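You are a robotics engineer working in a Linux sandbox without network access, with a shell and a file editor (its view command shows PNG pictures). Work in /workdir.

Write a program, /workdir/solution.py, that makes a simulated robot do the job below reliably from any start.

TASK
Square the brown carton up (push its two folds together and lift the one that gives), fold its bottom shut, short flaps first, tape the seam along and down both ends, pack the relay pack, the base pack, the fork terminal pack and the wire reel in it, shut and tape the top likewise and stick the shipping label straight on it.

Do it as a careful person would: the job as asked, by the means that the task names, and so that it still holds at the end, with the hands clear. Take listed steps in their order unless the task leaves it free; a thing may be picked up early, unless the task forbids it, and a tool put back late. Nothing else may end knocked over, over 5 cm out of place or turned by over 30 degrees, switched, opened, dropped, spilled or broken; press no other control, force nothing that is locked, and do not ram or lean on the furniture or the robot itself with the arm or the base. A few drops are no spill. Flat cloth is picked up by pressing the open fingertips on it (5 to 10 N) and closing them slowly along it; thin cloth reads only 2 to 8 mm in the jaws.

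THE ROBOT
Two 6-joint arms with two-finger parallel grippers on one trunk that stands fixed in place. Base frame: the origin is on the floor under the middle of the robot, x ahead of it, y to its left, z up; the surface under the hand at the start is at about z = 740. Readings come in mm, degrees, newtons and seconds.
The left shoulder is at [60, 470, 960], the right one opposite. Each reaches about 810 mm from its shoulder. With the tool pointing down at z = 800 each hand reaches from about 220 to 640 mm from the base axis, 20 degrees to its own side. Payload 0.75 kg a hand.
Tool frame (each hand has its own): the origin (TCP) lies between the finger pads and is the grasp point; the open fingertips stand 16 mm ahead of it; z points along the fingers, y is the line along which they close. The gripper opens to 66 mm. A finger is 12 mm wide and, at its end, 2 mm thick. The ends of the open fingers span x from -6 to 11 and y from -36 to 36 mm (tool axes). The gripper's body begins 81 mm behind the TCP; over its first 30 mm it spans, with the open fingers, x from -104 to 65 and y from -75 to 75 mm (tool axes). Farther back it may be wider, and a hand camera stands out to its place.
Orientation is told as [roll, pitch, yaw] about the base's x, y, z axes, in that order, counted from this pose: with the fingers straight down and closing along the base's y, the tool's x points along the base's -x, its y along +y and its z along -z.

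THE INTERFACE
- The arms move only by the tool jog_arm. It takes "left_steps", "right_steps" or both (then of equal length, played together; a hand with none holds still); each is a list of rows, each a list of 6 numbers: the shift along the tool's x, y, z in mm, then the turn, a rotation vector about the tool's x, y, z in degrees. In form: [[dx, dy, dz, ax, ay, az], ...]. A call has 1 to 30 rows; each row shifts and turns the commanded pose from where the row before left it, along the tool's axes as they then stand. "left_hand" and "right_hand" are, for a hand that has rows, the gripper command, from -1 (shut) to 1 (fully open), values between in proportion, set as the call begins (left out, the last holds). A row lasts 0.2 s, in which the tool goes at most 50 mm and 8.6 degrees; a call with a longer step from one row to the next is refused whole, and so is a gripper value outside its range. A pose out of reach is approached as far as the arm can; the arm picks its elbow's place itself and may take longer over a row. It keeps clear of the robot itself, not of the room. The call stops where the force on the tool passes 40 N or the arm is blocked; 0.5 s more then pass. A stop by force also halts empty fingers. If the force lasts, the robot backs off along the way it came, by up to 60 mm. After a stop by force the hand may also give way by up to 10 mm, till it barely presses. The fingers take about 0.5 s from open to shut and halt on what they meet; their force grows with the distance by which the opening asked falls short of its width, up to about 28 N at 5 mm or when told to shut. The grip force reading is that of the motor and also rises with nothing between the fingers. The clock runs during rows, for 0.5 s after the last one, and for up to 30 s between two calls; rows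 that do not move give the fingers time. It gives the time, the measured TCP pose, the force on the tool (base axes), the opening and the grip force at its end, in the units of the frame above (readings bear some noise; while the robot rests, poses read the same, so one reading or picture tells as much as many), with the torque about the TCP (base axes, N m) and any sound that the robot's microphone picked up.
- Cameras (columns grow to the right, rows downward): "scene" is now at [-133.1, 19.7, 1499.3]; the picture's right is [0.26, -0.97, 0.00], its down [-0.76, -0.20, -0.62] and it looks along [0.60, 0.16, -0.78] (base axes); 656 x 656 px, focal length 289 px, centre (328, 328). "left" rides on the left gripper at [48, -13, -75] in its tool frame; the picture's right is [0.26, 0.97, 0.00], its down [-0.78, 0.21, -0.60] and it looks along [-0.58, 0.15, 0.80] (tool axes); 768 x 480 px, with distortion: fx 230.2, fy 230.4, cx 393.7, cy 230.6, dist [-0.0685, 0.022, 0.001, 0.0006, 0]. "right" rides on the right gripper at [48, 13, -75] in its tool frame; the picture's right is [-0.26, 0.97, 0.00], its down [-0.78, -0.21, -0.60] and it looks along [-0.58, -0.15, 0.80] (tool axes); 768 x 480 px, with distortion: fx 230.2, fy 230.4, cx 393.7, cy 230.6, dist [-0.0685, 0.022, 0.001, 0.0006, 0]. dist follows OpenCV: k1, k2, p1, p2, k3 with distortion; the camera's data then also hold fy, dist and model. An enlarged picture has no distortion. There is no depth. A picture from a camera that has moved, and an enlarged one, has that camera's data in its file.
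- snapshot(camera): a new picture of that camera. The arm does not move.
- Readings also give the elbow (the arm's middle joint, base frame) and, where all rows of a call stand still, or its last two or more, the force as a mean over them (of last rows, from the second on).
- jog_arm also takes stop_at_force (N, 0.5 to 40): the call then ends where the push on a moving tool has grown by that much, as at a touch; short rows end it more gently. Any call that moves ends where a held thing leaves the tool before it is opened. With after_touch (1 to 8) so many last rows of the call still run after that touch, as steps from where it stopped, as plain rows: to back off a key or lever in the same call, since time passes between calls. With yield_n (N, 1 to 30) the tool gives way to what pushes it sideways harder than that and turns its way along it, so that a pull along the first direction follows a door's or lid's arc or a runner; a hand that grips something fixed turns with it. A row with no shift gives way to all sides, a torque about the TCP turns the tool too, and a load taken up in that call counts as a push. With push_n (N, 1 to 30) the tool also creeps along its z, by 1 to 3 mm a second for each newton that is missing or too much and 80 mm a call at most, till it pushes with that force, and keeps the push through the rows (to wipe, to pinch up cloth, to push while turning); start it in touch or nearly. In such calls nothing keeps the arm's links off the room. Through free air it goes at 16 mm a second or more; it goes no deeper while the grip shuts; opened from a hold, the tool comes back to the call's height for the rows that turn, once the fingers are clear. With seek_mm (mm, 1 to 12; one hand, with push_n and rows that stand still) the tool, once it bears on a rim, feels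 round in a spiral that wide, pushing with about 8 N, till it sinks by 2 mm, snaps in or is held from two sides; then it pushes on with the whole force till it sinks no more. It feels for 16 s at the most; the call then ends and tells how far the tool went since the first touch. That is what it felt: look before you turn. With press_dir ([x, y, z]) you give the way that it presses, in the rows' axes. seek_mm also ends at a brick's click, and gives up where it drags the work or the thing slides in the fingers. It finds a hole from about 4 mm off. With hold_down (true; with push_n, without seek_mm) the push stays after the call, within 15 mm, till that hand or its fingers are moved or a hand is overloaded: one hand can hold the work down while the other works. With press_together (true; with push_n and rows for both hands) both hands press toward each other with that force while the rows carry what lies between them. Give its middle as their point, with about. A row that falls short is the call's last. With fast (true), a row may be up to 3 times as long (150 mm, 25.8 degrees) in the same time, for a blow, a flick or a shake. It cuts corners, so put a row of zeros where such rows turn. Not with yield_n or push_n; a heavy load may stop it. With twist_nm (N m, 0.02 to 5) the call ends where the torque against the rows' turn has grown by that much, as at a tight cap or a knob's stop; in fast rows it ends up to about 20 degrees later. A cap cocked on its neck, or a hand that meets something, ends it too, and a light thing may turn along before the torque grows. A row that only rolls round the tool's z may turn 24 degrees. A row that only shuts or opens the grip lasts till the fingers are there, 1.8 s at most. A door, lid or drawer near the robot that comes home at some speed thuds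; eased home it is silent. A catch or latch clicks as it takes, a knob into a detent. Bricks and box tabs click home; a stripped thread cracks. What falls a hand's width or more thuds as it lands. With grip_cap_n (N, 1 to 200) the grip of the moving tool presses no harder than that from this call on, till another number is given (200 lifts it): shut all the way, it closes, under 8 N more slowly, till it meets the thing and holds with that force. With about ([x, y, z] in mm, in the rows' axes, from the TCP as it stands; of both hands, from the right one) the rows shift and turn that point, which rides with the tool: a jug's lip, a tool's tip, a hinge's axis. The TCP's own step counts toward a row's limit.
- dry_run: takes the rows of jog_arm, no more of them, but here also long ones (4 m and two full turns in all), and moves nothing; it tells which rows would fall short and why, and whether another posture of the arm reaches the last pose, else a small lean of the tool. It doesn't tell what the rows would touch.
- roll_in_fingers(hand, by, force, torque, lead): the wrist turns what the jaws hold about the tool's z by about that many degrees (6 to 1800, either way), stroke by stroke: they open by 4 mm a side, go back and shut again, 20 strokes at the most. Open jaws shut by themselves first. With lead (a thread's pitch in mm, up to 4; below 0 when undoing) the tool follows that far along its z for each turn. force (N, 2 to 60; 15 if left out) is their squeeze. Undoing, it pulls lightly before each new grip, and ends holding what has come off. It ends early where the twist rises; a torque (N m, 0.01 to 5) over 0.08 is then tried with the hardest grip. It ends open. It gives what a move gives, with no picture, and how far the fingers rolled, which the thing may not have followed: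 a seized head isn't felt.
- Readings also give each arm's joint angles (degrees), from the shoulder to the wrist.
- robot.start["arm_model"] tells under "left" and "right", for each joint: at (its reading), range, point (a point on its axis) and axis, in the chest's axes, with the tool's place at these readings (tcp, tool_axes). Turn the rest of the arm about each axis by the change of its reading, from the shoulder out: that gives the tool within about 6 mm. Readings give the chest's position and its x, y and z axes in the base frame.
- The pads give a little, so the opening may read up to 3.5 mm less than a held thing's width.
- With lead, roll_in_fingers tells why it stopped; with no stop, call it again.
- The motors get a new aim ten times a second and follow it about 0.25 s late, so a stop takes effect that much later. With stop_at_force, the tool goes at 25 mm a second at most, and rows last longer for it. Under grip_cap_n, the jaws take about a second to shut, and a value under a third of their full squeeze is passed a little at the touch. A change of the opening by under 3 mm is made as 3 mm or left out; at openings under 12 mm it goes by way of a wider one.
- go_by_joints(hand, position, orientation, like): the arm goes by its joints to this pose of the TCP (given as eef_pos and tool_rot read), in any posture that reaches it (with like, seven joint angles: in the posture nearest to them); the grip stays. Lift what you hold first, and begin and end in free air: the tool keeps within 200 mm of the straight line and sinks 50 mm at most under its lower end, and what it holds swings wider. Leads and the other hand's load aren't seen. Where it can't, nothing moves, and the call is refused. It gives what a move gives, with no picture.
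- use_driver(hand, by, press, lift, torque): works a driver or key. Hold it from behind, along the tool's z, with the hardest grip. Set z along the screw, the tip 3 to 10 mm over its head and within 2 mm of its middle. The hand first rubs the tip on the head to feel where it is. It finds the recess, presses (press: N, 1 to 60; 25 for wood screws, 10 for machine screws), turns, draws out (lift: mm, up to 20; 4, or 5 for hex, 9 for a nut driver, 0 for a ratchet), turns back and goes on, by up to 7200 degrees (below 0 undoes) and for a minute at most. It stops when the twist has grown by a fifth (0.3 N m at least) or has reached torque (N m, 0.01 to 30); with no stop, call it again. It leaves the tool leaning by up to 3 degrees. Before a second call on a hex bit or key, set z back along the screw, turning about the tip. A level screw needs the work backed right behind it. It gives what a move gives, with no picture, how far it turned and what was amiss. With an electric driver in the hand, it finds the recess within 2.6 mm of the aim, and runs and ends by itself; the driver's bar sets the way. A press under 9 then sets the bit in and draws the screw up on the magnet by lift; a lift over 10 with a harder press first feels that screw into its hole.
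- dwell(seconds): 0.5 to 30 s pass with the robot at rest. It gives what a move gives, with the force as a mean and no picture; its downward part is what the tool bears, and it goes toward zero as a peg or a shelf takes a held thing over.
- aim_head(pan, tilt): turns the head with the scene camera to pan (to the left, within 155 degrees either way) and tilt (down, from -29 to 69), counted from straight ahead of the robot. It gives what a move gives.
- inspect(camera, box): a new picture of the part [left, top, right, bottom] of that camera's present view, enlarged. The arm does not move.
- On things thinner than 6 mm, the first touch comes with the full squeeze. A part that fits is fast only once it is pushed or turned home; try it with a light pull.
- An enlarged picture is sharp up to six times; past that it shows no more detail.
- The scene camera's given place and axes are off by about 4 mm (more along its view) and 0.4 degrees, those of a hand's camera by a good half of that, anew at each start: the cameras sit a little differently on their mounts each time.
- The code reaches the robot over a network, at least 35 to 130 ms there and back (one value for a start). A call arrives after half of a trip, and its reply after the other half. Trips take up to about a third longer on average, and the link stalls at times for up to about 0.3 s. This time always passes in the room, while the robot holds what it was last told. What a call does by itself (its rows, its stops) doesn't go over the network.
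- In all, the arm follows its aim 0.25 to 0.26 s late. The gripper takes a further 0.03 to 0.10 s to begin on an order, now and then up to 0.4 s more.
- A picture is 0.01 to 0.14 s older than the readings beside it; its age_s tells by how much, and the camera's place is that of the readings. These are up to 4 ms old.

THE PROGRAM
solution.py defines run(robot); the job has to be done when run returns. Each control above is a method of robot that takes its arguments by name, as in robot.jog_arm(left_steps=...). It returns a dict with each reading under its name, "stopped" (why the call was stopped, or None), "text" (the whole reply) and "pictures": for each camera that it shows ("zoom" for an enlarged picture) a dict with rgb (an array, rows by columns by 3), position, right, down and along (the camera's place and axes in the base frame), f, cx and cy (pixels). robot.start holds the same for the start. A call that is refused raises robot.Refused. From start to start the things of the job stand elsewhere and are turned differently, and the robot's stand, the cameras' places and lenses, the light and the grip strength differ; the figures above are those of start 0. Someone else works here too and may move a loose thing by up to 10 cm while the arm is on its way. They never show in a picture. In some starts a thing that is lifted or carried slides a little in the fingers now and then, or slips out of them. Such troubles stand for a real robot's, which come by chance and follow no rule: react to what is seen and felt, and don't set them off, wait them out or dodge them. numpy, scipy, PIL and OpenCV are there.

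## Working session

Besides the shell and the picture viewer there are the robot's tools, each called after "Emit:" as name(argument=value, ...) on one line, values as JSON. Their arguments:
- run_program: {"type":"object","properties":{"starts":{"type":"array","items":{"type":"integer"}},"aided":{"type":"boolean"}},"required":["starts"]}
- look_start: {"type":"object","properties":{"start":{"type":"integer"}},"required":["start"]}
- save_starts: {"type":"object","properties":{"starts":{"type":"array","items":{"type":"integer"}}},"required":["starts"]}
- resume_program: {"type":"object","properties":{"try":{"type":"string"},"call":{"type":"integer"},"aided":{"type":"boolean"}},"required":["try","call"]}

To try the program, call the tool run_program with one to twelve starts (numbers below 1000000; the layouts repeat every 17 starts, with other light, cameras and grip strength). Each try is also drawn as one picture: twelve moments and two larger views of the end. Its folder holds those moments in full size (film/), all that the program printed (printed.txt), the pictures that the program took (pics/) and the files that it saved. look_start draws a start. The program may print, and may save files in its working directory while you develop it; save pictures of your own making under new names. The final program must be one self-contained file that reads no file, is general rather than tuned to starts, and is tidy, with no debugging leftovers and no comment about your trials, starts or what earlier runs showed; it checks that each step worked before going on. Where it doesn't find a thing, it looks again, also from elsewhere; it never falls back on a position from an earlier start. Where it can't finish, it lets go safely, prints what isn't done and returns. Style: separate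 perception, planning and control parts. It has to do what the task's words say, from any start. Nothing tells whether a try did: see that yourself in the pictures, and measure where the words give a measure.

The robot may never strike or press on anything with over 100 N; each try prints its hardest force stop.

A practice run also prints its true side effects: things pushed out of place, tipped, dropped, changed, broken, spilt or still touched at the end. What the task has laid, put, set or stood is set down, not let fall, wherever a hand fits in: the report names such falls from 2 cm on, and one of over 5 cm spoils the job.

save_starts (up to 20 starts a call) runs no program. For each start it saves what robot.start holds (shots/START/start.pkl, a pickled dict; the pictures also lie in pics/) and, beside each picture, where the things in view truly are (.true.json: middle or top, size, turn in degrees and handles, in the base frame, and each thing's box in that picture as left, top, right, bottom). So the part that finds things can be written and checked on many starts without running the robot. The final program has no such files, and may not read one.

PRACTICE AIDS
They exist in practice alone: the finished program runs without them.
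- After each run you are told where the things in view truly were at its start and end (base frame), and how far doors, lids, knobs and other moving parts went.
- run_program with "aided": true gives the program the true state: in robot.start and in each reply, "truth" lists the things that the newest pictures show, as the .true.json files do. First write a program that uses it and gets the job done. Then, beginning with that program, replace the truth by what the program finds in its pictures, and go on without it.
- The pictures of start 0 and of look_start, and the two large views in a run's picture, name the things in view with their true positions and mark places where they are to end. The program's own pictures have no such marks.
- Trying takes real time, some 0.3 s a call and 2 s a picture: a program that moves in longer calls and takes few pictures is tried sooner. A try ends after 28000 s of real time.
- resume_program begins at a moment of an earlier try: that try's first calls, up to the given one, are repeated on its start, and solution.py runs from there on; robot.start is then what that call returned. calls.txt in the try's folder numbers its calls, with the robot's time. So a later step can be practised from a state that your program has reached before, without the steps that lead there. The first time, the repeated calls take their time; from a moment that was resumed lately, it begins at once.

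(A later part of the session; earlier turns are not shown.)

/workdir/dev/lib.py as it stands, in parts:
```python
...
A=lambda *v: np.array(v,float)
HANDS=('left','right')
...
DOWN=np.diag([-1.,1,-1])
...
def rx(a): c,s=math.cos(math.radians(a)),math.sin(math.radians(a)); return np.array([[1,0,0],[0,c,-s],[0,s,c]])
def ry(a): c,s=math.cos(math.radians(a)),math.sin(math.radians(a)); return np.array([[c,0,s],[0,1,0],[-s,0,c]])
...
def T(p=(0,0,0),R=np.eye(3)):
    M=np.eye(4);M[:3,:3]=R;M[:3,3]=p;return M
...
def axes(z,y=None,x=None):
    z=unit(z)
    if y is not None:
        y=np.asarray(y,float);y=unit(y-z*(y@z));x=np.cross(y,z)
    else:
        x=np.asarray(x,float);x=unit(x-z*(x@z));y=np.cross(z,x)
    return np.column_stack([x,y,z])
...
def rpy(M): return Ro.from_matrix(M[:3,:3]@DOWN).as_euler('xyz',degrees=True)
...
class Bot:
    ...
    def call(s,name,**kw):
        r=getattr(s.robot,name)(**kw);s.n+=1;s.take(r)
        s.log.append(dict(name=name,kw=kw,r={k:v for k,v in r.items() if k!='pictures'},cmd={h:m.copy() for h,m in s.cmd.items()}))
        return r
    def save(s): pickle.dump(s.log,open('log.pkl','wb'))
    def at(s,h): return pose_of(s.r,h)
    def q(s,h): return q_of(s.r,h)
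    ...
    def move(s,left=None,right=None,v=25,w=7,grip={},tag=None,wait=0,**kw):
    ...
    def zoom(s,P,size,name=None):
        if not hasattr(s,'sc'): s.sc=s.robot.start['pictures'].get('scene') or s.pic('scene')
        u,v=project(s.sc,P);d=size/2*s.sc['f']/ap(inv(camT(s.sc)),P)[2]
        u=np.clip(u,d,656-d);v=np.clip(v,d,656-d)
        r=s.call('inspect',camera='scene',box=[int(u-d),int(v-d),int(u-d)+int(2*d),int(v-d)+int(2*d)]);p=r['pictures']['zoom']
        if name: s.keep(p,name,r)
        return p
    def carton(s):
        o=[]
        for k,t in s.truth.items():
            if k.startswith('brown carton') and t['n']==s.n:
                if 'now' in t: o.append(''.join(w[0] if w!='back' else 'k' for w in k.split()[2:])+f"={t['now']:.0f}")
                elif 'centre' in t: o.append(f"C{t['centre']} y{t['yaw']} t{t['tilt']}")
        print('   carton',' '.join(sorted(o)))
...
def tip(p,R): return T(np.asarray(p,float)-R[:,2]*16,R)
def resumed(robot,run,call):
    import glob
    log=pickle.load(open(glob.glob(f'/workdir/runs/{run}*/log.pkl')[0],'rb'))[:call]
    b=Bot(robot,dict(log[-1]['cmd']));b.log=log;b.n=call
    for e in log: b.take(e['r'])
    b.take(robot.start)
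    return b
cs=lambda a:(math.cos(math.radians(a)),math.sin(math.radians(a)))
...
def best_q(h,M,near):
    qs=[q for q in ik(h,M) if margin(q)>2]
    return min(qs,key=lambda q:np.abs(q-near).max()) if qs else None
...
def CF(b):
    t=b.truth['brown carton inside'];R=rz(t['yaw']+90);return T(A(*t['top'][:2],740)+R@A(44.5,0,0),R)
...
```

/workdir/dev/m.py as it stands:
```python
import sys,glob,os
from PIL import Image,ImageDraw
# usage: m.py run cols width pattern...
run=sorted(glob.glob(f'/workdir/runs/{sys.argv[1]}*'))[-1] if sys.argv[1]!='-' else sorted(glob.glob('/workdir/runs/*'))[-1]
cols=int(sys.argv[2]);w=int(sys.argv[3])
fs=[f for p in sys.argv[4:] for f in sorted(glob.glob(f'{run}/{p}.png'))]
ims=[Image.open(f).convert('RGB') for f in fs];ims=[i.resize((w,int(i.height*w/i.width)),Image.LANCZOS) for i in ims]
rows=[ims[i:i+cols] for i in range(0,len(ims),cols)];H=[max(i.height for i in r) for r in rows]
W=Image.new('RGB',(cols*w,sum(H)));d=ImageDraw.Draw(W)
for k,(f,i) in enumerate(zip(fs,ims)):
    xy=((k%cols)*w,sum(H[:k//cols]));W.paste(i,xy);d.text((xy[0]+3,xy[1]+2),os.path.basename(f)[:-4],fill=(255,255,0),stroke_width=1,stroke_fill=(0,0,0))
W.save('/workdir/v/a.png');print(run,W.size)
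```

Emit:
run_program(starts=[15], aided=true)

```text
start 15: the program ran to its end; ended at 37 s after 17 calls; force stops 3, the hardest at 52 N; side effects: none; picture: runs/018_start15/film.png
truly, at the start (base frame, mm): brown carton middle [400.0, -175.0, 742.0], turned -90.0 degrees; relay pack middle [312.0, 54.0, 759.0], turned 12.0 degrees; brown carton inside top [355.0, -175.0, 818.0], turned -90.0 degrees; base pack middle [346.0, 180.0, 757.0], turned -156.0 degrees; fork terminal pack middle [425.0, 30.0, 755.0], turned -93.0 degrees; wire reel middle [434.0, 217.0, 758.0], turned -105.0 degrees; shipping label middle [530.0, 60.0, 815.0], turned -90.0 degrees; brown carton back wall middle [400.0, -325.0, 751.0], turned to 178.0 degrees (shut 90.0, open 0.0); brown carton back bottom flap middle [311.0, -325.0, 751.0], turned to 0.0 degrees (shut 90.0, open 0.0); brown carton front bottom flap middle [311.0, -175.0, 742.0], turned to 0.0 degrees (shut 90.0, open 0.0); brown carton left wall middle [400.0, -140.0, 748.0], turned to 2.0 degrees (shut 90.0, open 0.0); brown carton back top flap middle [489.0, -325.0, 751.0], turned to 0.0 degrees (shut 90.0, open 0.0); brown carton left bottom flap middle [315.0, -140.0, 748.0], turned to 0.0 degrees (shut 90.0, open 0.0); brown carton front top flap middle [489.0, -175.0, 742.0], turned to 0.0 degrees (shut 90.0, open 0.0); brown carton left top flap middle [485.0, -140.0, 748.0], turned to 0.0 degrees (shut 90.0, open 0.0); label feeder middle [556.0, 60.0, 777.0], turned -90.0 degrees
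truly, at the end (base frame, mm): brown carton middle [400.0, -175.0, 742.0], turned -90.0 degrees; relay pack middle [312.0, 54.0, 759.0], turned 12.0 degrees; brown carton inside top [355.0, -175.0, 818.0], turned -90.0 degrees; base pack middle [346.0, 180.0, 757.0], turned -156.0 degrees; fork terminal pack middle [425.0, 30.0, 755.0], turned -93.0 degrees; wire reel middle [434.0, 217.0, 758.0], turned -105.0 degrees; shipping label middle [530.0, 60.0, 815.0], turned -90.0 degrees; brown carton back wall middle [400.0, -325.0, 751.0], turned to 178.0 degrees (shut 90.0, open 0.0); brown carton right bottom flap middle [315.0, -360.0, 744.0], turned to -0.0 degrees (shut 90.0, open 0.0); brown carton back bottom flap middle [311.0, -325.0, 751.0], turned to 0.0 degrees (shut 90.0, open 0.0); brown carton back top flap middle [489.0, -325.0, 751.0], turned to 0.0 degrees (shut 90.0, open 0.0); red tape gun middle [451.0, -553.0, 769.0], turned 8.0 degrees; label feeder middle [556.0, 60.0, 777.0], turned -90.0 degrees; brown carton left wall middle [400.0, -140.0, 748.0], turned to 2.0 degrees (shut 90.0, open 0.0); brown carton left bottom flap middle [315.0, -140.0, 748.0], turned to 0.0 degrees (shut 90.0, open 0.0); brown carton left top flap middle [485.0, -140.0, 748.0], turned to 0.0 degrees (shut 90.0, open 0.0)
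truly, parts that move: brown carton back wall turns from 90 (shut) to 0 (open) degrees: 178 at the start, 178 to 178 on the way, 178 at the end; brown carton back bottom flap turns from 90 (shut) to 0 (open) degrees: 0 at the start, 0 to 0 on the way, 0 at the end; brown carton front bottom flap turns from 90 (shut) to 0 (open) degrees: 0 at the start, 0 to 0 on the way, 0 at the end; brown carton left wall turns from 90 (shut) to 0 (open) degrees: 2 at the start, 2 to 2 on the way, 2 at the end; brown carton back top flap turns from 90 (shut) to 0 (open) degrees: 0 at the start, 0 to 0 on the way, 0 at the end; brown carton left bottom flap turns from 90 (shut) to 0 (open) degrees: 0 at the start, 0 to 0 on the way, 0 at the end; brown carton front top flap turns from 90 (shut) to 0 (open) degrees: 0 at the start, 0 to 0 on the way, 0 at the end; brown carton left top flap turns from 90 (shut) to 0 (open) degrees: 0 at the start, 0 to 0 on the way, 0 at the end
#1 pre t3 l p[396.8 -50.2 875.2] e[-2.7 -1.2  1.4] re[ 0.3 -0.1  0.1] F[-9.5 11.   0.2] o50.0
#1 pre t3 r p[ 397.5 -456.7  871.8] e[-2.   4.6  0.5] re[ 0.5  0.1 -0. ] F[-6.2  3.1  1.4] o18.4
  ! 2 ['stopped in row 10 (right hand): the force on the tool passed its limit at 50 N (the readings are from after the stop); the commanded pose is now the measured one']
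#2 down t6 l p[397.3 -48.8 766.4] e[0. 0. 0.] re[0. 0. 0.] F[ 4.9 -5.7 -5.3] o50.0
#2 down t6 r p[ 414.1 -460.2  795.5] e[0. 0. 0.] re[0. 0. 0.] F[ 5.5 -1.5 -1.2] o18.4
  ! 4 ['stopped in row 11 (right hand): the force on the tool passed its limit at 52 N (the readings are from after the stop); the commanded pose is now the measured one']
#4 in t9 r p[ 423.6 -447.6  791.8] e[0. 0. 0.] re[0. 0. 0.] F[-2.   2.  -0.2] o18.4
   carton C[400.0, -175.0, 742.0] y-90.0 t0 fbf=0 ftf=0 ktf=0 kw=178 lbf=0 ltf=0 lw=2 rbf=-0
  ! 6 ['stopped in row 10 (right hand): the force on the tool passed its limit at 40 N (the readings are from after the stop); the commanded pose is now the measured one']
#6 up t12 r p[ 424.8 -442.5  791.3] e[0. 0. 0.] re[0. 0. 0.] F[ 1.   0.1 -0.9] o18.4
   carton C[400.0, -175.0, 742.0] y-90.0 t0 fbf=0 ftf=0 ktf=0 kw=178 lbf=0 ltf=0 lw=2 rbf=-0
#8 up t18 r p[ 400.2 -348.3  872.2] e[ 0.7 -7.5 -4.3] re[-0.2  0.5 -0.5] F[ 6.4 -0.9 -4.7] o18.4
   carton C[400.0, -175.0, 742.0] y-90.0 t0 fbf=0 ftf=0 kbf=0 ktf=0 kw=178 lbf=0 ltf=0 lw=2 rbf=-0
   carton C[400.0, -175.0, 742.0] y-90.0 t0 fbf=0 ftf=0 kbf=0 ktf=0 kw=178 lw=2 rbf=-0
#11 over t24 r p[ 396.6 -303.4  877.5] e[-2.9 -8.5 -8.1] re[-0.6  1.  -0.7] F[-0.1 -1.2 -6.3] o18.4
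   carton C[400.0, -175.0, 742.0] y-90.0 t0 fbf=0 ftf=0 kbf=0 ktf=0 kw=178 lbf=0 ltf=0 lw=2 rbf=-0
#12 over t27 r p[ 398.6 -256.7  876.2] e[-0.9 -7.9 -2.7] re[-0.3  0.1 -0.6] F[-6.2 -3.8  1.1] o18.4
   carton C[400.0, -175.0, 742.0] y-90.0 t0 fbf=0 ftf=0 kbf=0 ktf=0 kw=178 lbf=0 ltf=0 lw=2 rbf=-0
#13 over t29 r p[ 400.5 -208.5  847.6] e[ 1.  -9.4 -2.1] re[-0.6 -0.1 -0.8] F[-6.7 -4.8  1.7] o18.4
   carton C[400.0, -175.0, 742.0] y-90.0 t0 fbf=0 ftf=0 kbf=0 ktf=0 kw=178 lbf=0 ltf=0 lw=2 rbf=-0
#16 back t37 r p[ 395.6 -408.   938.2] e[-3.9 -1.7 -6.6] re[ 0.   0.9 -0.4] F[ 0.4  1.4 -5.2] o18.4
   carton C[400.0, -175.0, 742.0] y-90.0 t0 kbf=0 ktf=0 kw=178 lbf=0 ltf=0 lw=2 rbf=-0
   carton C[400.0, -175.0, 742.0] y-90.0 t0 kbf=0 ktf=0 kw=178 lbf=0 ltf=0 lw=2 rbf=-0
```

```bash
cd /workdir && python dev/m.py - 3 450 'a?'
```

```text
/workdir/runs/018_start15 (1350, 900)
```

View /workdir/v/a.png

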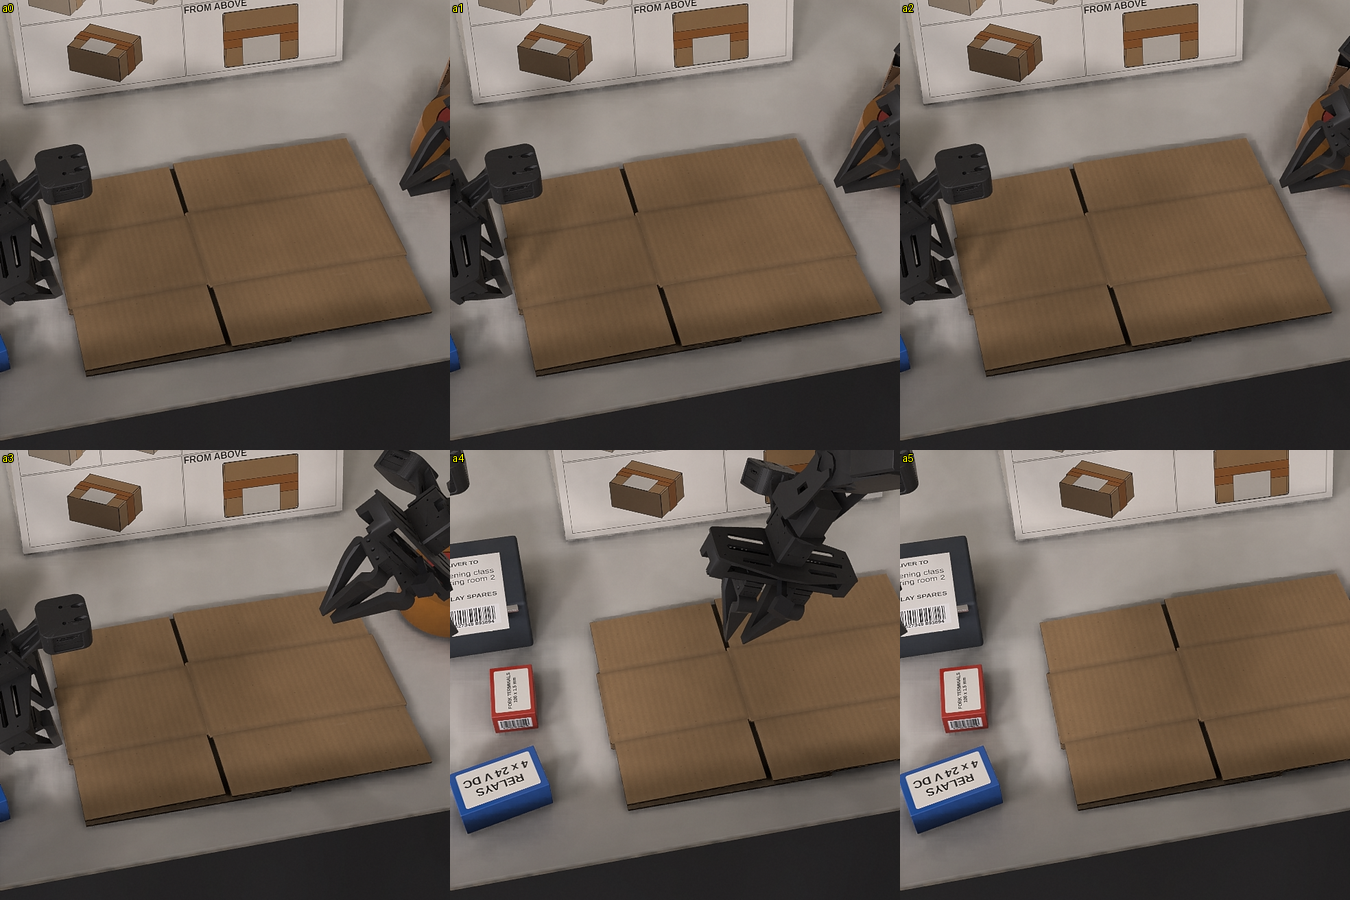

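```bash
cd /workdir && tail -3 runs/009*/calls.txt | cut -c1-150 && cat > solution.py <<'EOF'
import sys; sys.path.insert(0,'/workdir/dev')
from lib import *
def run(robot):
    b=resumed(robot,'009',34)
    try:
        C=CF(b);K=C@T((0,-13,76))
        def two(K,gap,tilt):
            return {h:K@tip((0,s*(110+gap),0),axes((0,-s*cs(tilt)[0],-cs(tilt)[1]),x=(0,0,-1))) for h,s in (('left',1),('right',-1))}
        def go(L,**kw):
            for h in HANDS: print(h,[best_q(h,l[h],b.q(h)) for l in L[-1:]])
            b.move(left=[l['left'] for l in L],right=[l['right'] for l in L],**kw);b.carton()
        go([two(K@T((0,0,60)),45,30),two(K,25,25)],grip={'left':50,'right':50},tag='pre')
        go([two(K,-18,25)],v=5,tag='sq');b.zoom(A(420,0,830),560,'a0')
        K1=T((390,-30,920))
        go([two(T((0,0,50))@K,-18,25),two(K1,-18,0)],v=10,w=4,tag='up');b.zoom(A(420,0,830),560,'a1')
        go([two(K1@T(R=ry(a)),-18,0) for a in (30,60,90)],v=10,w=6,tag='roll');b.zoom(A(420,0,860),560,'a2')
        K2=T((390,-30,862),ry(90))
        go([two(K2,-18,0)],v=6,tag='down');b.zoom(A(420,0,860),560,'a3')
        go([two(K2,30,0)],v=6,tag='rel');b.zoom(A(420,0,860),560,'a4');b.carton()
    finally: b.save()
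EOF
```

```text
33 94.3 s jog_arm
34 95.6 s jog_arm
35 116.2 s dwell
```

Emit:
resume_program(try="009_start10", call=34, aided=true)

```text
start 10: the program ran to its end; ended at 115 s after 12 calls; force stops 1, the hardest at 43 N; side effects: none; picture: runs/019_start10/film.png
truly, at the start (base frame, mm): brown carton middle [475.0, -16.0, 742.0], turned -96.0 degrees; relay pack middle [403.0, 147.0, 759.0], turned -83.0 degrees; brown carton inside top [430.0, -11.0, 818.0], turned -96.0 degrees; base pack middle [348.0, 294.0, 757.0], turned -166.0 degrees; fork terminal pack middle [436.0, 254.0, 755.0], turned -13.0 degrees; wire reel middle [490.0, 353.0, 758.0], turned 61.0 degrees; shipping label middle [575.0, 216.0, 815.0], turned -96.0 degrees; brown carton front bottom flap middle [386.0, -6.0, 742.0], turned to 0.0 degrees (shut 90.0, open 0.0); brown carton left bottom flap middle [394.0, 28.0, 748.0], turned to 0.0 degrees (shut 90.0, open 0.0); brown carton back bottom flap middle [371.0, -156.0, 751.0], turned to 0.0 degrees (shut 90.0, open 0.0); brown carton left wall middle [479.0, 19.0, 748.0], turned to 2.0 degrees (shut 90.0, open 0.0); brown carton back wall middle [459.0, -165.0, 751.0], turned to 178.0 degrees (shut 90.0, open 0.0); label feeder middle [601.0, 214.0, 777.0], turned -96.0 degrees; brown carton left top flap middle [563.0, 10.0, 748.0], turned to 0.0 degrees (shut 90.0, open 0.0); brown carton front top flap middle [563.0, -25.0, 742.0], turned to 0.0 degrees (shut 90.0, open 0.0); brown carton back top flap middle [547.0, -174.0, 751.0], turned to 0.0 degrees (shut 90.0, open 0.0)
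truly, at the end (base frame, mm): brown carton middle [401.0, -2.0, 742.0], turned -98.0 degrees; relay pack middle [410.0, 329.0, 759.0], turned -91.0 degrees; base pack middle [322.0, 367.0, 757.0], turned -130.0 degrees; fork terminal pack middle [440.0, 387.0, 755.0], turned -1.0 degrees; shipping label middle [576.0, 217.0, 815.0], turned -96.0 degrees; brown carton left wall middle [415.0, 95.0, 818.0], turned to 79.9 degrees (shut 90.0, open 0.0); brown carton right wall middle [384.0, -126.0, 817.0], turned to 79.9 degrees (shut 90.0, open 0.0); brown carton right top flap middle [468.0, -138.0, 817.0], turned to -0.1 degrees (shut 90.0, open 0.0); brown carton left bottom flap middle [331.0, 107.0, 818.0], turned to -0.0 degrees (shut 90.0, open 0.0); brown carton left top flap middle [499.0, 83.0, 818.0], turned to 1.3 degrees (shut 90.0, open 0.0); brown carton right bottom flap middle [299.0, -114.0, 817.0], turned to -0.1 degrees (shut 90.0, open 0.0); brown carton back wall middle [397.0, -28.0, 893.0], turned to 100.1 degrees (shut 90.0, open 0.0); brown carton back top flap middle [485.0, -41.0, 894.0], turned to -0.7 degrees (shut 90.0, open 0.0); brown carton back bottom flap middle [309.0, -16.0, 893.0], turned to 0.0 degrees (shut 90.0, open 0.0); label feeder middle [602.0, 215.0, 777.0], turned -96.0 degrees; brown carton front bottom flap middle [313.0, 10.0, 743.0], turned to 1.3 degrees (shut 90.0, open 0.0)
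truly, parts that move: brown carton front bottom flap turns from 90 (shut) to 0 (open) degrees: 0 at the start, 0 to 1.3 on the way, 1.3 at the end; brown carton left bottom flap turns from 90 (shut) to 0 (open) degrees: 0 at the start, 0 to 0 on the way, -0 at the end; brown carton back bottom flap turns from 90 (shut) to 0 (open) degrees: 0 at the start, 0 to 0 on the way, 0 at the end; brown carton left wall turns from 90 (shut) to 0 (open) degrees: 2 at the start, 2 to 135 on the way, 79.9 at the end; brown carton back wall turns from 90 (shut) to 0 (open) degrees: 178 at the start, 45 to 178 on the way, 100.1 at the end; brown carton left top flap turns from 90 (shut) to 0 (open) degrees: 0 at the start, 0 to 10.5 on the way, 1.3 at the end; brown carton front top flap turns from 90 (shut) to 0 (open) degrees: 0 at the start, 0 to 0 on the way, 0 at the end; brown carton back top flap turns from 90 (shut) to 0 (open) degrees: 0 at the start, -6.1 to 0 on the way, -0.7 at the end
2.8,  29.8])]
#35 pre t100 l p[501.4 202.1 832.3] e[35.1 51.2  9.5] re[ 1.2 -1.9  5.6] F[-8.6  1.7  7.8] o49.9
#35 pre t100 r p[ 420.  -145.3  825.2] e[ 0.5 -0.8  2.4] re[ 0.5 -0.  -0.1] F[-5.4 -2.9  5. ] o49.9
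   carton C[445.0, 16.0, 742.0] y-99.0 t0 kbf=0 ktf=-1 kw=100 lbf=-0 ltf=1 lw=80 rbf=-0 rtf=-0 rw=80
left [array([  23.1,   46.3,   90. ,   81.5,   62.7, -131.1])]
right [array([  29.2,   37.4,  110.9,  109.7,   49.1, -146.9])]
#36 sq t102 l p[496.7 160.2 825.9] e[37.1 51.8  3.1] re[ 1.7 -1.6  5.1] F[-10.3   2.5   4.5] o49.9
#36 sq t102 r p[ 426.8 -103.1  827.3] e[ 0.5 -1.1  4.5] re[ 0.7 -0.5  0.1] F[-6.5 -4.1  4.7] o49.9
   carton C[449.0, 40.0, 742.0] y-97.0 t0 kbf=0 ktf=-1 kw=99 lbf=-0 ltf=1 lw=81 rbf=-0 rtf=-0 rw=81
left [array([  30.2,   34.8,  112.6,  116.1,   74.2, -151. ])]
right [array([  21.8,   32.1,  118.9,  109.3,   79.6, -152.8])]
#39 up t106 l p[434.  124.4 909.8] e[ 44.   46.4 -10.2] re[ 2.6 -1.   5.9] F[ 7.7  1.4 -7.5] o49.9
#39 up t106 r p[ 396.  -141.3  925. ] e[ 6.  -3.3  5. ] re[ 0.8 -0.5 -0.8] F[ 1.5 -3.4  3.6] o49.9
   carton C[418.0, -4.0, 781.0] y-93.0 t6 kbf=0 ktf=-1 kw=100 lbf=-0 ltf=1 lw=80 rbf=-0 rtf=-0 rw=80
left [array([ 30.2,  34.8, 112.6, 116.1,  74.2, -61. ])]
right [array([ 21.8,  32.1, 118.9, 109.3,  79.6, -62.8])]
#41 roll t110 l p[431.6 123.1 911.3] e[41.6 45.1 -8.7] re[ 2.4 -1.4  5.7] F[ 1.6  1.3 -5.6] o50.1
#41 roll t110 r p[ 394.4 -140.7  923.7] e[ 4.4 -2.7  3.7] re[ 0.9 -0.8 -0.5] F[ 0.9 -2.3  1. ] o49.9
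   carton C[412.0, -5.0, 777.0] y-96.0 t10 kbf=0 ktf=-1 kw=84 lbf=-0 ltf=1 lw=96 rbf=-0 rtf=-0 rw=96
left [array([ 30.2,  44.4, 110. , 117.7,  77.5, -67.5])]
right [array([ 21.8,  42.4, 116.2, 110.5,  82.2, -70.1])]
#43 down t113 l p[433.  124.7 866.1] e[43.  46.7  4.1] re[ 1.4 -1.6  5.6] F[-7.1  4.5  7.3] o49.5
#43 down t113 r p[ 393.  -140.   869.1] e[ 3.  -2.   7.1] re[ 1.1 -0.1 -0.5] F[-6.1 -5.6  6.8] o49.5
   carton C[401.0, -3.0, 742.0] y-98.0 t0 kbf=0 ktf=-1 kw=94 lbf=-0 ltf=1 lw=86 rbf=-0 rtf=-0 rw=86
left [array([ 23.6,  42.7, 115.2, 112. ,  81.3, -69.6])]
right [array([ 14.3,  41.4, 119.6, 103.6,  85.4, -71.6])]
#45 rel t115 l p[425.5 164.3 855.4] e[35.5 38.3 -6.6] re[ 1.8 -0.9  4.7] F[ 6.6 -2.2 -8.2] o49.9
#45 rel t115 r p[ 391.9 -182.4  862.2] e[1.9 3.6 0.2] re[0.9 0.1 0.1] F[ 3.6  2.  -3.9] o49.9
   carton C[401.0, -2.0, 742.0] y-98.0 t0 kbf=0 ktf=-1 kw=100 lbf=-0 ltf=1 lw=80 rbf=-0 rtf=-0 rw=80
   carton C[401.0, -2.0, 742.0] y-98.0 t0 kbf=0 ktf=-1 kw=100 lbf=-0 ltf=1 lw=80 rbf=-0 rtf=-0 rw=80
```

```bash
cd /workdir && python dev/m.py - 3 450 'a?'
```

```text
/workdir/runs/019_start10 (1350, 900)
```

View /workdir/v/a.png

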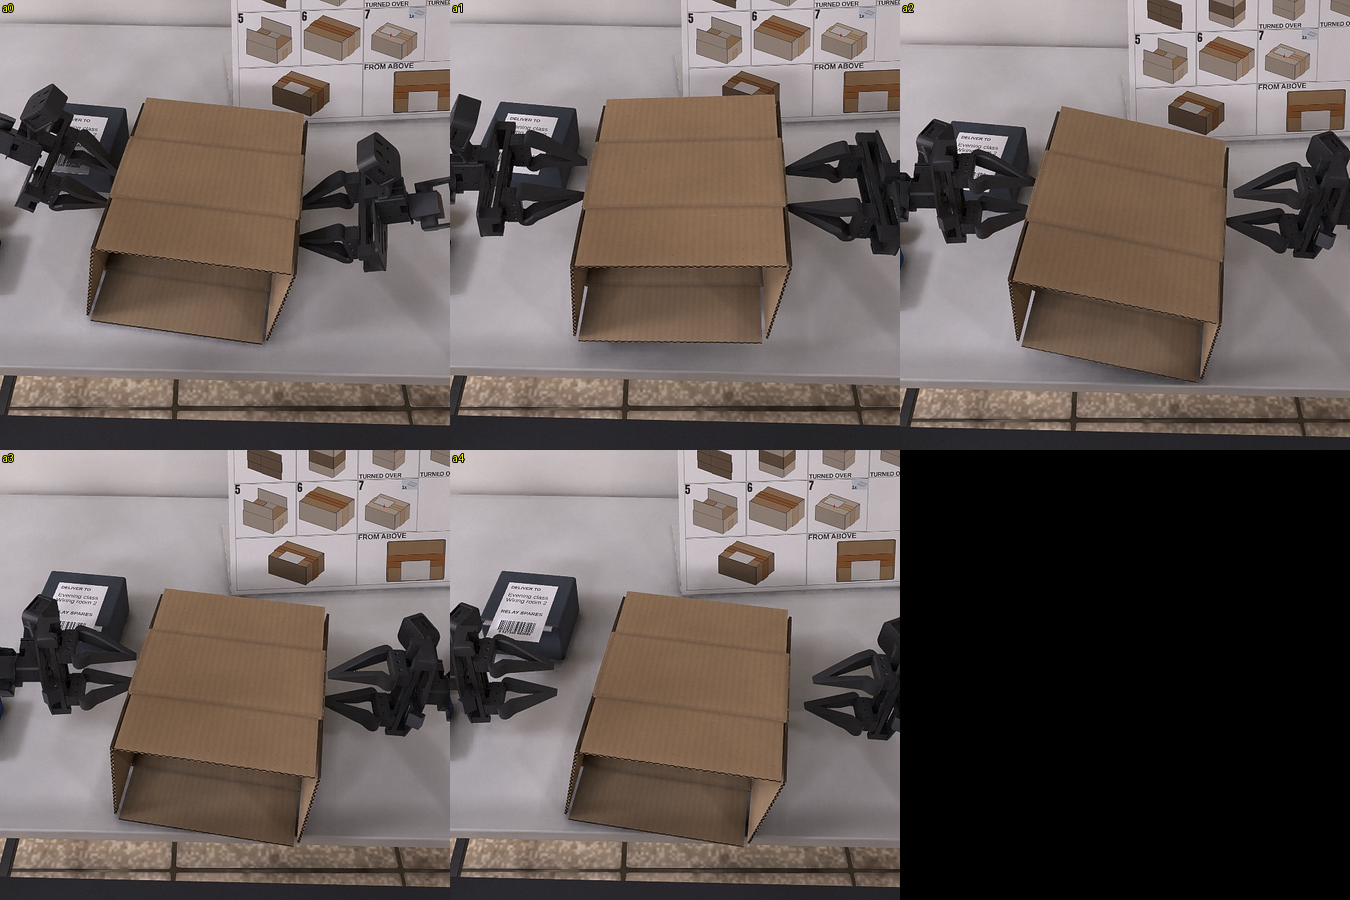

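```bash
cd /workdir && cat >> dev/lib.py <<'EOF'
def goj(b,h,M,q=None):
    q=best_q(h,M,b.q(h)) if q is None else q
    r=b.call('go_by_joints',hand=h,position=[float(v) for v in M[:3,3]],orientation=[float(v) for v in rpy(M)],like=[float(v) for v in np.insert(q,2,0)]);b.cmd[h]=M
    b.log[-1]['cmd']={h:m.copy() for h,m in b.cmd.items()}
EOF
python - <<'EOF'
s=open('/workdir/solution.py').read()
s=s.replace("        go([two(K@T((0,0,60))","        goj(b,'left',T((0,0,40))@b.at('left'))\n        go([two(K@T((0,0,60))").replace("            for h in HANDS: print(h,[best_q(h,l[h],b.q(h)) for l in L[-1:]])\n","").replace('-18','-14')
open('/workdir/solution.py','w').write(s)
EOF
```

```text
(no output)
```

Emit:
resume_program(try="009_start10", call=34, aided=true)

```text
start 10: the program ran to its end; ended at 116 s after 13 calls; force stops 1, the hardest at 43 N; side effects: none; picture: runs/020_start10/film.png
truly, at the start (base frame, mm): brown carton middle [475.0, -16.0, 742.0], turned -96.0 degrees; relay pack middle [403.0, 147.0, 759.0], turned -83.0 degrees; brown carton inside top [430.0, -11.0, 818.0], turned -96.0 degrees; base pack middle [348.0, 294.0, 757.0], turned -166.0 degrees; fork terminal pack middle [436.0, 254.0, 755.0], turned -13.0 degrees; wire reel middle [490.0, 353.0, 758.0], turned 61.0 degrees; shipping label middle [575.0, 216.0, 815.0], turned -96.0 degrees; brown carton front bottom flap middle [386.0, -6.0, 742.0], turned to 0.0 degrees (shut 90.0, open 0.0); brown carton left bottom flap middle [394.0, 28.0, 748.0], turned to 0.0 degrees (shut 90.0, open 0.0); brown carton back bottom flap middle [371.0, -156.0, 751.0], turned to 0.0 degrees (shut 90.0, open 0.0); brown carton left wall middle [479.0, 19.0,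 748.0], turned to 2.0 degrees (shut 90.0, open 0.0); brown carton back wall middle [459.0, -165.0, 751.0], turned to 178.0 degrees (shut 90.0, open 0.0); label feeder middle [601.0, 214.0, 777.0], turned -96.0 degrees; brown carton left top flap middle [563.0, 10.0, 748.0], turned to 0.0 degrees (shut 90.0, open 0.0); brown carton front top flap middle [563.0, -25.0, 742.0], turned to 0.0 degrees (shut 90.0, open 0.0); brown carton back top flap middle [547.0, -174.0, 751.0], turned to 0.0 degrees (shut 90.0, open 0.0)
truly, at the end (base frame, mm): brown carton middle [411.0, -9.0, 742.0], turned -86.0 degrees; relay pack middle [410.0, 329.0, 759.0], turned -91.0 degrees; base pack middle [322.0, 367.0, 757.0], turned -130.0 degrees; fork terminal pack middle [440.0, 387.0, 755.0], turned -1.0 degrees; wire reel middle [490.0, 353.0, 758.0], turned 61.0 degrees; shipping label middle [576.0, 217.0, 815.0], turned -96.0 degrees; brown carton left wall middle [405.0, 84.0, 817.0], turned to 75.6 degrees (shut 90.0, open 0.0); brown carton right wall middle [419.0, -139.0, 816.0], turned to 75.6 degrees (shut 90.0, open 0.0); brown carton left bottom flap middle [320.0, 79.0, 817.0], turned to -0.0 degrees (shut 90.0, open 0.0); brown carton right bottom flap middle [334.0, -145.0, 816.0], turned to -0.1 degrees (shut 90.0, open 0.0); brown carton left top flap middle [490.0, 88.0, 817.0], turned to 1.4 degrees (shut 90.0, open 0.0); brown carton right top flap middle [504.0, -134.0, 816.0], turned to -0.1 degrees (shut 90.0, open 0.0); brown carton back wall middle [413.0, -46.0, 891.0], turned to 104.4 degrees (shut 90.0, open 0.0); brown carton back bottom flap middle [325.0, -52.0, 891.0], turned to 0.0 degrees (shut 90.0, open 0.0); brown carton back top flap middle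 [502.0, -41.0, 891.0], turned to -0.7 degrees (shut 90.0, open 0.0); brown carton front bottom flap middle [322.0, -15.0, 743.0], turned to 1.2 degrees (shut 90.0, open 0.0)
truly, parts that move: brown carton front bottom flap turns from 90 (shut) to 0 (open) degrees: 0 at the start, 0 to 1.3 on the way, 1.2 at the end; brown carton left bottom flap turns from 90 (shut) to 0 (open) degrees: 0 at the start, 0 to 0 on the way, -0 at the end; brown carton back bottom flap turns from 90 (shut) to 0 (open) degrees: 0 at the start, 0 to 0 on the way, 0 at the end; brown carton left wall turns from 90 (shut) to 0 (open) degrees: 2 at the start, 2 to 135 on the way, 75.6 at the end; brown carton back wall turns from 90 (shut) to 0 (open) degrees: 178 at the start, 45 to 178 on the way, 104.4 at the end; brown carton left top flap turns from 90 (shut) to 0 (open) degrees: 0 at the start, 0 to 10.5 on the way, 1.4 at the end; brown carton front top flap turns from 90 (shut) to 0 (open) degrees: 0 at the start, 0 to 0 on the way, 0 at the end; brown carton back top flap turns from 90 (shut) to 0 (open) degrees: 0 at the start, -6.1 to 0 on the way, -0.7 at the end
#36 pre t100 l p[460.3 155.9 814.6] e[-6.   5.  -8.2] re[ 0.9  1.3 -0.2] F[-9.1  4.2  6.1] o49.7
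#36 pre t100 r p[ 420.  -145.6  825.6] e[ 0.5 -1.1  2.8] re[0.3 0.2 0. ] F[-5.3 -2.1  4.9] o49.9
   carton C[445.0, 16.0, 742.0] y-99.0 t0 fbf=1 ktf=-1 kw=100 lbf=-0 ltf=1 lw=80 rbf=-0 rtf=-0 rw=80
#37 sq t103 l p[458.6 119.9 814.3] e[-1.6  7.6 -8.5] re[0.7 0.9 0.2] F[-9.1  6.1  5.1] o49.9
#37 sq t103 r p[ 426.3 -109.7  825. ] e[ 0.7 -3.8  2.2] re[ 0.5 -0.1 -0.1] F[-5.5 -5.6  3.8] o49.9
   carton C[447.0, 19.0, 777.0] y-98.0 t19 fbf=1 kbf=0 kw=132 lbf=-0 ltf=1 lw=48 rbf=-0 rtf=-0 rw=48
#40 up t106 l p[391.7  85.3 903.4] e[  1.7   3.3 -16.6] re[1.4 1.7 0. ] F[ 7.3 -2.6 -6.6] o49.9
#40 up t106 r p[ 391.7 -140.5  925.1] e[1.7 1.5 5.1] re[ 0.8 -0.6  0.1] F[1.9 0.  4. ] o49.9
   carton C[414.0, -17.0, 799.0] y-93.0 t30 kbf=0 ktf=-1 kw=128 lbf=-0 ltf=1 lw=52 rbf=-0 rtf=-0 rw=52
#42 roll t110 l p[391.8  85.7 908.4] e[  1.8   3.7 -11.6] re[0.9 0.9 0.5] F[ 1.4 -0.2 -2.4] o49.9
#42 roll t110 r p[ 393.5 -143.2  924.2] e[ 3.5 -1.2  4.2] re[ 1.  -0.6 -0.3] F[-1.2 -0.4  1.7] o49.9
   carton C[414.0, -17.0, 798.0] y-81.0 t31 kbf=0 ktf=-1 kw=127 lbf=-0 ltf=1 lw=53 rbf=-0 rtf=-0 rw=53
#44 down t113 l p[395.5  93.  866.8] e[ 5.5 11.   4.8] re[-0.7  0.9  0.9] F[-9.5 16.5 15.7] o47.8
#44 down t113 r p[ 409.7 -161.4  871.7] e[ 19.7 -19.4   9.7] re[ 1.7  0.2 -3.5] F[ -4.8 -17.5   9.1] o50.8
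   carton C[423.0, -24.0, 772.0] y-78.0 t16 fbf=1 kbf=0 kw=111 lbf=-0 ltf=1 lw=69 rbf=-0 rtf=-0 rw=69
#46 rel t116 l p[387.  124.9 851.4] e[ -3.   -1.1 -10.6] re[ 0.8  1.4 -0.2] F[ 5.7 -3.9 -5.2] o49.9
#46 rel t116 r p[ 392.2 -181.7  864.2] e[2.2 4.3 2.2] re[0.8 0.2 0.2] F[ 4.5  2.  -1.5] o49.9
   carton C[411.0, -9.0, 742.0] y-86.0 t0 kbf=0 ktf=-1 kw=104 lbf=-0 ltf=1 lw=76 rbf=-0 rtf=-0 rw=76
   carton C[411.0, -9.0, 742.0] y-86.0 t0 kbf=0 ktf=-1 kw=104 lbf=-0 ltf=1 lw=76 rbf=-0 rtf=-0 rw=76
```

```bash
cd /workdir && python dev/m.py - 5 330 'a?'
```

```text
/workdir/runs/020_start10 (1650, 330)
```

View /workdir/v/a.png

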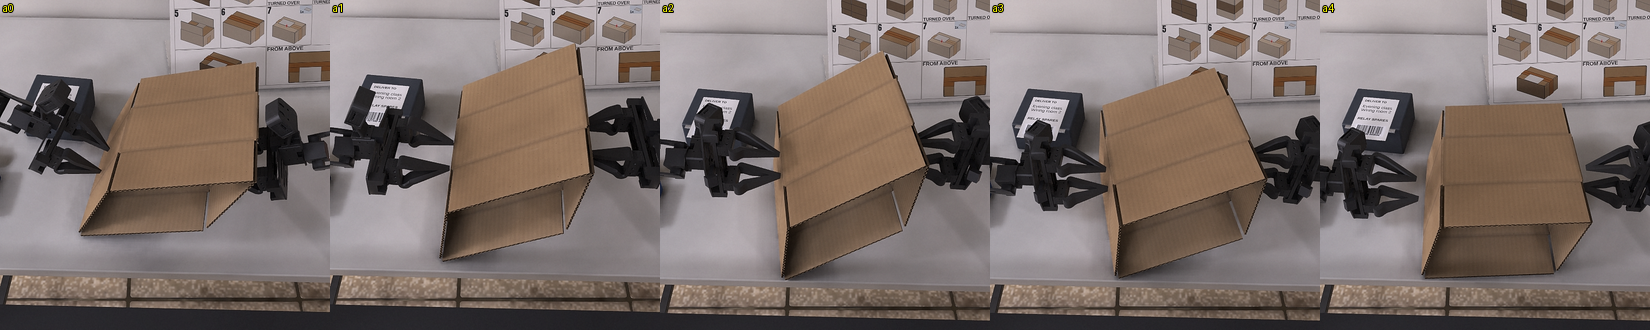

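```bash
cd /workdir && cat > solution.py <<'EOF'
import sys; sys.path.insert(0,'/workdir/dev')
from lib import *
def run(robot):
    b=resumed(robot,'009',34)
    try:
        C=CF(b);K=C@T((0,-13,77))
        def two(K,back,tilt,lean=0):
            return {h:K@T((-100,s*111,0),rx(lean)@ry(tilt-90)@DOWN)@T((0,0,-back)) for h,s in (('left',1),('right',-1))}
        def go(L,**kw):
            for h in HANDS:
                if best_q(h,L[-1][h],b.q(h)) is None: print('unreach',h)
            b.move(left=[l['left'] for l in L],right=[l['right'] for l in L],**kw);b.carton()
        for h in HANDS: goj(b,h,T((0,0,150))@b.at(h))
        for h in HANDS: goj(b,h,two(T((0,0,120))@K,60,40,10)[h]);print(b.q(h))
        go([two(K,55,25,10)],grip={'left':45,'right':45},tag='pre',v=12)
        go([two(K,0,25,10)],v=8);b.move(grip={'left':0,'right':0},wait=3,tag='shut');b.zoom(A(420,0,830),560,'a0')
        K1=T((350,-30,890),ry(90))
        go([two(T((410,-20,870),ry(25)),0,25,5)],v=10,w=4,tag='up');b.zoom(A(420,0,830),560,'a1')
        go([two(T((370,-30,905),ry(60)),0,25),two(K1,0,25)],v=10,w=6,tag='roll');b.zoom(A(400,0,860),560,'a2')
        K2=T((350,-30,862),ry(90))
        go([two(K2,0,25)],v=6,tag='down');b.zoom(A(400,0,860),560,'a3')
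        b.move(grip={'left':40,'right':40},wait=3);b.zoom(A(400,0,860),560,'a4');b.carton()
    finally: b.save()
EOF
```

```text
(no output)
```

Emit:
resume_program(try="009_start10", call=34, aided=true)

```text
start 10: the program ran to its end; ended at 119 s after 17 calls; force stops 1, the hardest at 43 N; side effects: spares carton front bottom is still touched; picture: runs/021_start10/film.png
truly, at the start (base frame, mm): brown carton middle [475.0, -16.0, 742.0], turned -96.0 degrees; relay pack middle [403.0, 147.0, 759.0], turned -83.0 degrees; brown carton inside top [430.0, -11.0, 818.0], turned -96.0 degrees; base pack middle [348.0, 294.0, 757.0], turned -166.0 degrees; fork terminal pack middle [436.0, 254.0, 755.0], turned -13.0 degrees; wire reel middle [490.0, 353.0, 758.0], turned 61.0 degrees; shipping label middle [575.0, 216.0, 815.0], turned -96.0 degrees; brown carton front bottom flap middle [386.0, -6.0, 742.0], turned to 0.0 degrees (shut 90.0, open 0.0); brown carton left bottom flap middle [394.0, 28.0, 748.0], turned to 0.0 degrees (shut 90.0, open 0.0); brown carton back bottom flap middle [371.0, -156.0, 751.0], turned to 0.0 degrees (shut 90.0, open 0.0); brown carton left wall middle [479.0, 19.0, 748.0], turned to 2.0 degrees (shut 90.0, open 0.0); brown carton back wall middle [459.0, -165.0, 751.0], turned to 178.0 degrees (shut 90.0, open 0.0); label feeder middle [601.0, 214.0, 777.0], turned -96.0 degrees; brown carton left top flap middle [563.0, 10.0, 748.0], turned to 0.0 degrees (shut 90.0, open 0.0); brown carton front top flap middle [563.0, -25.0, 742.0], turned to 0.0 degrees (shut 90.0, open 0.0); brown carton back top flap middle [547.0, -174.0, 751.0], turned to 0.0 degrees (shut 90.0, open 0.0)
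truly, at the end (base frame, mm): brown carton middle [317.0, -37.0, 866.0], turned -93.0 degrees; relay pack middle [410.0, 329.0, 759.0], turned -91.0 degrees; brown carton inside top [389.0, -40.0, 918.0], turned -93.0 degrees; base pack middle [322.0, 367.0, 757.0], turned -130.0 degrees; fork terminal pack middle [440.0, 387.0, 755.0], turned -1.0 degrees; wire reel middle [490.0, 353.0, 758.0], turned 61.0 degrees; shipping label middle [576.0, 217.0, 815.0], turned -96.0 degrees; brown carton right bottom flap middle [378.0, -160.0, 958.0], turned to -1.4 degrees (shut 90.0, open 0.0); brown carton left bottom flap middle [389.0, 64.0, 959.0], turned to 1.2 degrees (shut 90.0, open 0.0); brown carton front bottom flap middle [306.0, -36.0, 954.0], turned to -1.9 degrees (shut 90.0, open 0.0); brown carton right wall middle [388.0, -160.0, 874.0], turned to 84.2 degrees (shut 90.0, open 0.0); brown carton left wall middle [398.0, 64.0, 874.0], turned to 84.2 degrees (shut 90.0, open 0.0); brown carton back bottom flap middle [458.0, -58.0, 971.0], turned to 0.8 degrees (shut 90.0, open 0.0); brown carton back wall middle [468.0, -59.0, 883.0], turned to 95.8 degrees (shut 90.0, open 0.0); brown carton right top flap middle [397.0, -160.0, 790.0], turned to -0.1 degrees (shut 90.0, open 0.0); brown carton left top flap middle [408.0, 63.0, 790.0], turned to 1.3 degrees (shut 90.0, open 0.0)
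truly, parts that move: brown carton front bottom flap turns from 90 (shut) to 0 (open) degrees: 0 at the start, -1.9 to 1.3 on the way, -1.9 at the end; brown carton left bottom flap turns from 90 (shut) to 0 (open) degrees: 0 at the start, -0.1 to 2.5 on the way, 1.2 at the end; brown carton back bottom flap turns from 90 (shut) to 0 (open) degrees: 0 at the start, 0 to 0.9 on the way, 0.8 at the end; brown carton left wall turns from 90 (shut) to 0 (open) degrees: 2 at the start, 2 to 135 on the way, 84.2 at the end; brown carton back wall turns from 90 (shut) to 0 (open) degrees: 178 at the start, 45 to 178 on the way, 95.8 at the end; brown carton left top flap turns from 90 (shut) to 0 (open) degrees: 0 at the start, 0 to 10.5 on the way, 1.3 at the end; brown carton front top flap turns from 90 (shut) to 0 (open) degrees: 0 at the start, 0 to 0 on the way, 0 at the end; brown carton back top flap turns from 90 (shut) to 0 (open) degrees: 0 at the start, -6.1 to 0 on the way, -0.7 at the end
[ 73.1   7.9 113.5 120.5 -58.6 -88. ]
[ 80.   12.5 105.3 -55.6  66.4 119.4]
  ! 39 ["right hand out of reach, approached as far as the arm can: row 12 (row 12: the arm would meet the robot's body; short by 11.0 mm and 1.0 degrees)"]
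#39 pre t107 l p[313.3 135.2 836.6] e[0. 0. 0.] re[0. 0. 0.] F[ 1.3 -0.6  2.8] o45.1
#39 pre t107 r p[277.3 -90.  848.1] e[0. 0. 0.] re[0. 0. 0.] F[-0.8 -3.   3.3] o45.1
   carton C[446.0, 17.0, 742.0] y-99.0 t0 fbf=1 kbf=1 ktf=-1 kw=100 lbf=-0 ltf=1 lw=80 rbf=-0 rtf=-0 rw=80
   carton C[446.0, 17.0, 742.0] y-99.0 t0 fbf=1 kbf=1 ktf=-1 kw=100 lbf=-0 ltf=1 lw=80 rbf=-0 rtf=-0 rw=80
#41 shut t110 l p[359.7 134.1 816.2] e[-1.8  5.6 -0.8] re[ 0.5 -0.2  0.6] F[-2.9  7.6  6.9] o2.5
#41 shut t110 r p[325.4 -92.1 816.5] e[-1.4 -1.3 -0.5] re[ 0.2 -0.4 -0.3] F[-2.  -2.7  3.7] o2.5
#44 up t114 l p[315.1  95.1 898.3] e[ -4.3   4.1 -14. ] re[1.7 0.4 0.4] F[ 0.2  0.7 -6.4] o2.5
#44 up t114 r p[ 316.3 -129.4  905.9] e[-3.1  1.6 -6.4] re[ 0.2 -0.4 -0.2] F[ 2.4  7.7 -4.9] o2.5
   carton C[383.0, -20.0, 791.0] y-91.0 t24 fbf=1 kbf=1 kw=95 lbf=0 ltf=1 lw=85 rbf=-0 rtf=-0 rw=85
  ! 46 ['left hand out of reach, approached as far as the arm can: row 9 (row 9: joint 4 at its end (1 is at the shoulder); short by 3.0 mm and 5.0 degrees)']
#46 roll t116 l p[311.9  79.3 986.5] e[0. 0. 0.] re[0. 0. 0.] F[-7.5  9.1 -4.5] o2.5
#46 roll t116 r p[ 321.8 -142.1  988.1] e[0. 0. 0.] re[0. 0. 0.] F[-5.3 -6.2 -3.2] o2.5
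   carton C[297.0, -37.0, 860.0] y-91.0 t63 fbf=1 kbf=1 kw=90 lbf=2 ltf=1 lw=90 rbf=-2 rtf=-0 rw=90
  ! 48 ['left hand out of reach, approached as far as the arm can: row 1 (row 1: joint 4 at its end (1 is at the shoulder); short by 5.0 mm and 4.0 degrees)']
#48 down t118 l p[312.9  80.1 986.2] e[0. 0. 0.] re[0. 0. 0.] F[-7.4  8.8 -3.2] o2.5
#48 down t118 r p[ 324.9 -141.4  985.2] e[0. 0. 0.] re[0. 0. 0.] F[-7.3 -6.6 -3.7] o2.5
   carton C[292.0, -36.0, 860.0] y-90.0 t67 fbf=1 kbf=1 kw=90 lbf=2 ltf=1 lw=90 rbf=-1 rtf=-0 rw=90
   carton C[317.0, -37.0, 866.0] y-93.0 t84 fbf=-2 kbf=1 kw=96 lbf=1 ltf=1 lw=84 rbf=-1 rtf=-0 rw=84
```

```bash
cd /workdir && python dev/m.py - 5 330 'a?'
```

```text
/workdir/runs/021_start10 (1650, 330)
```

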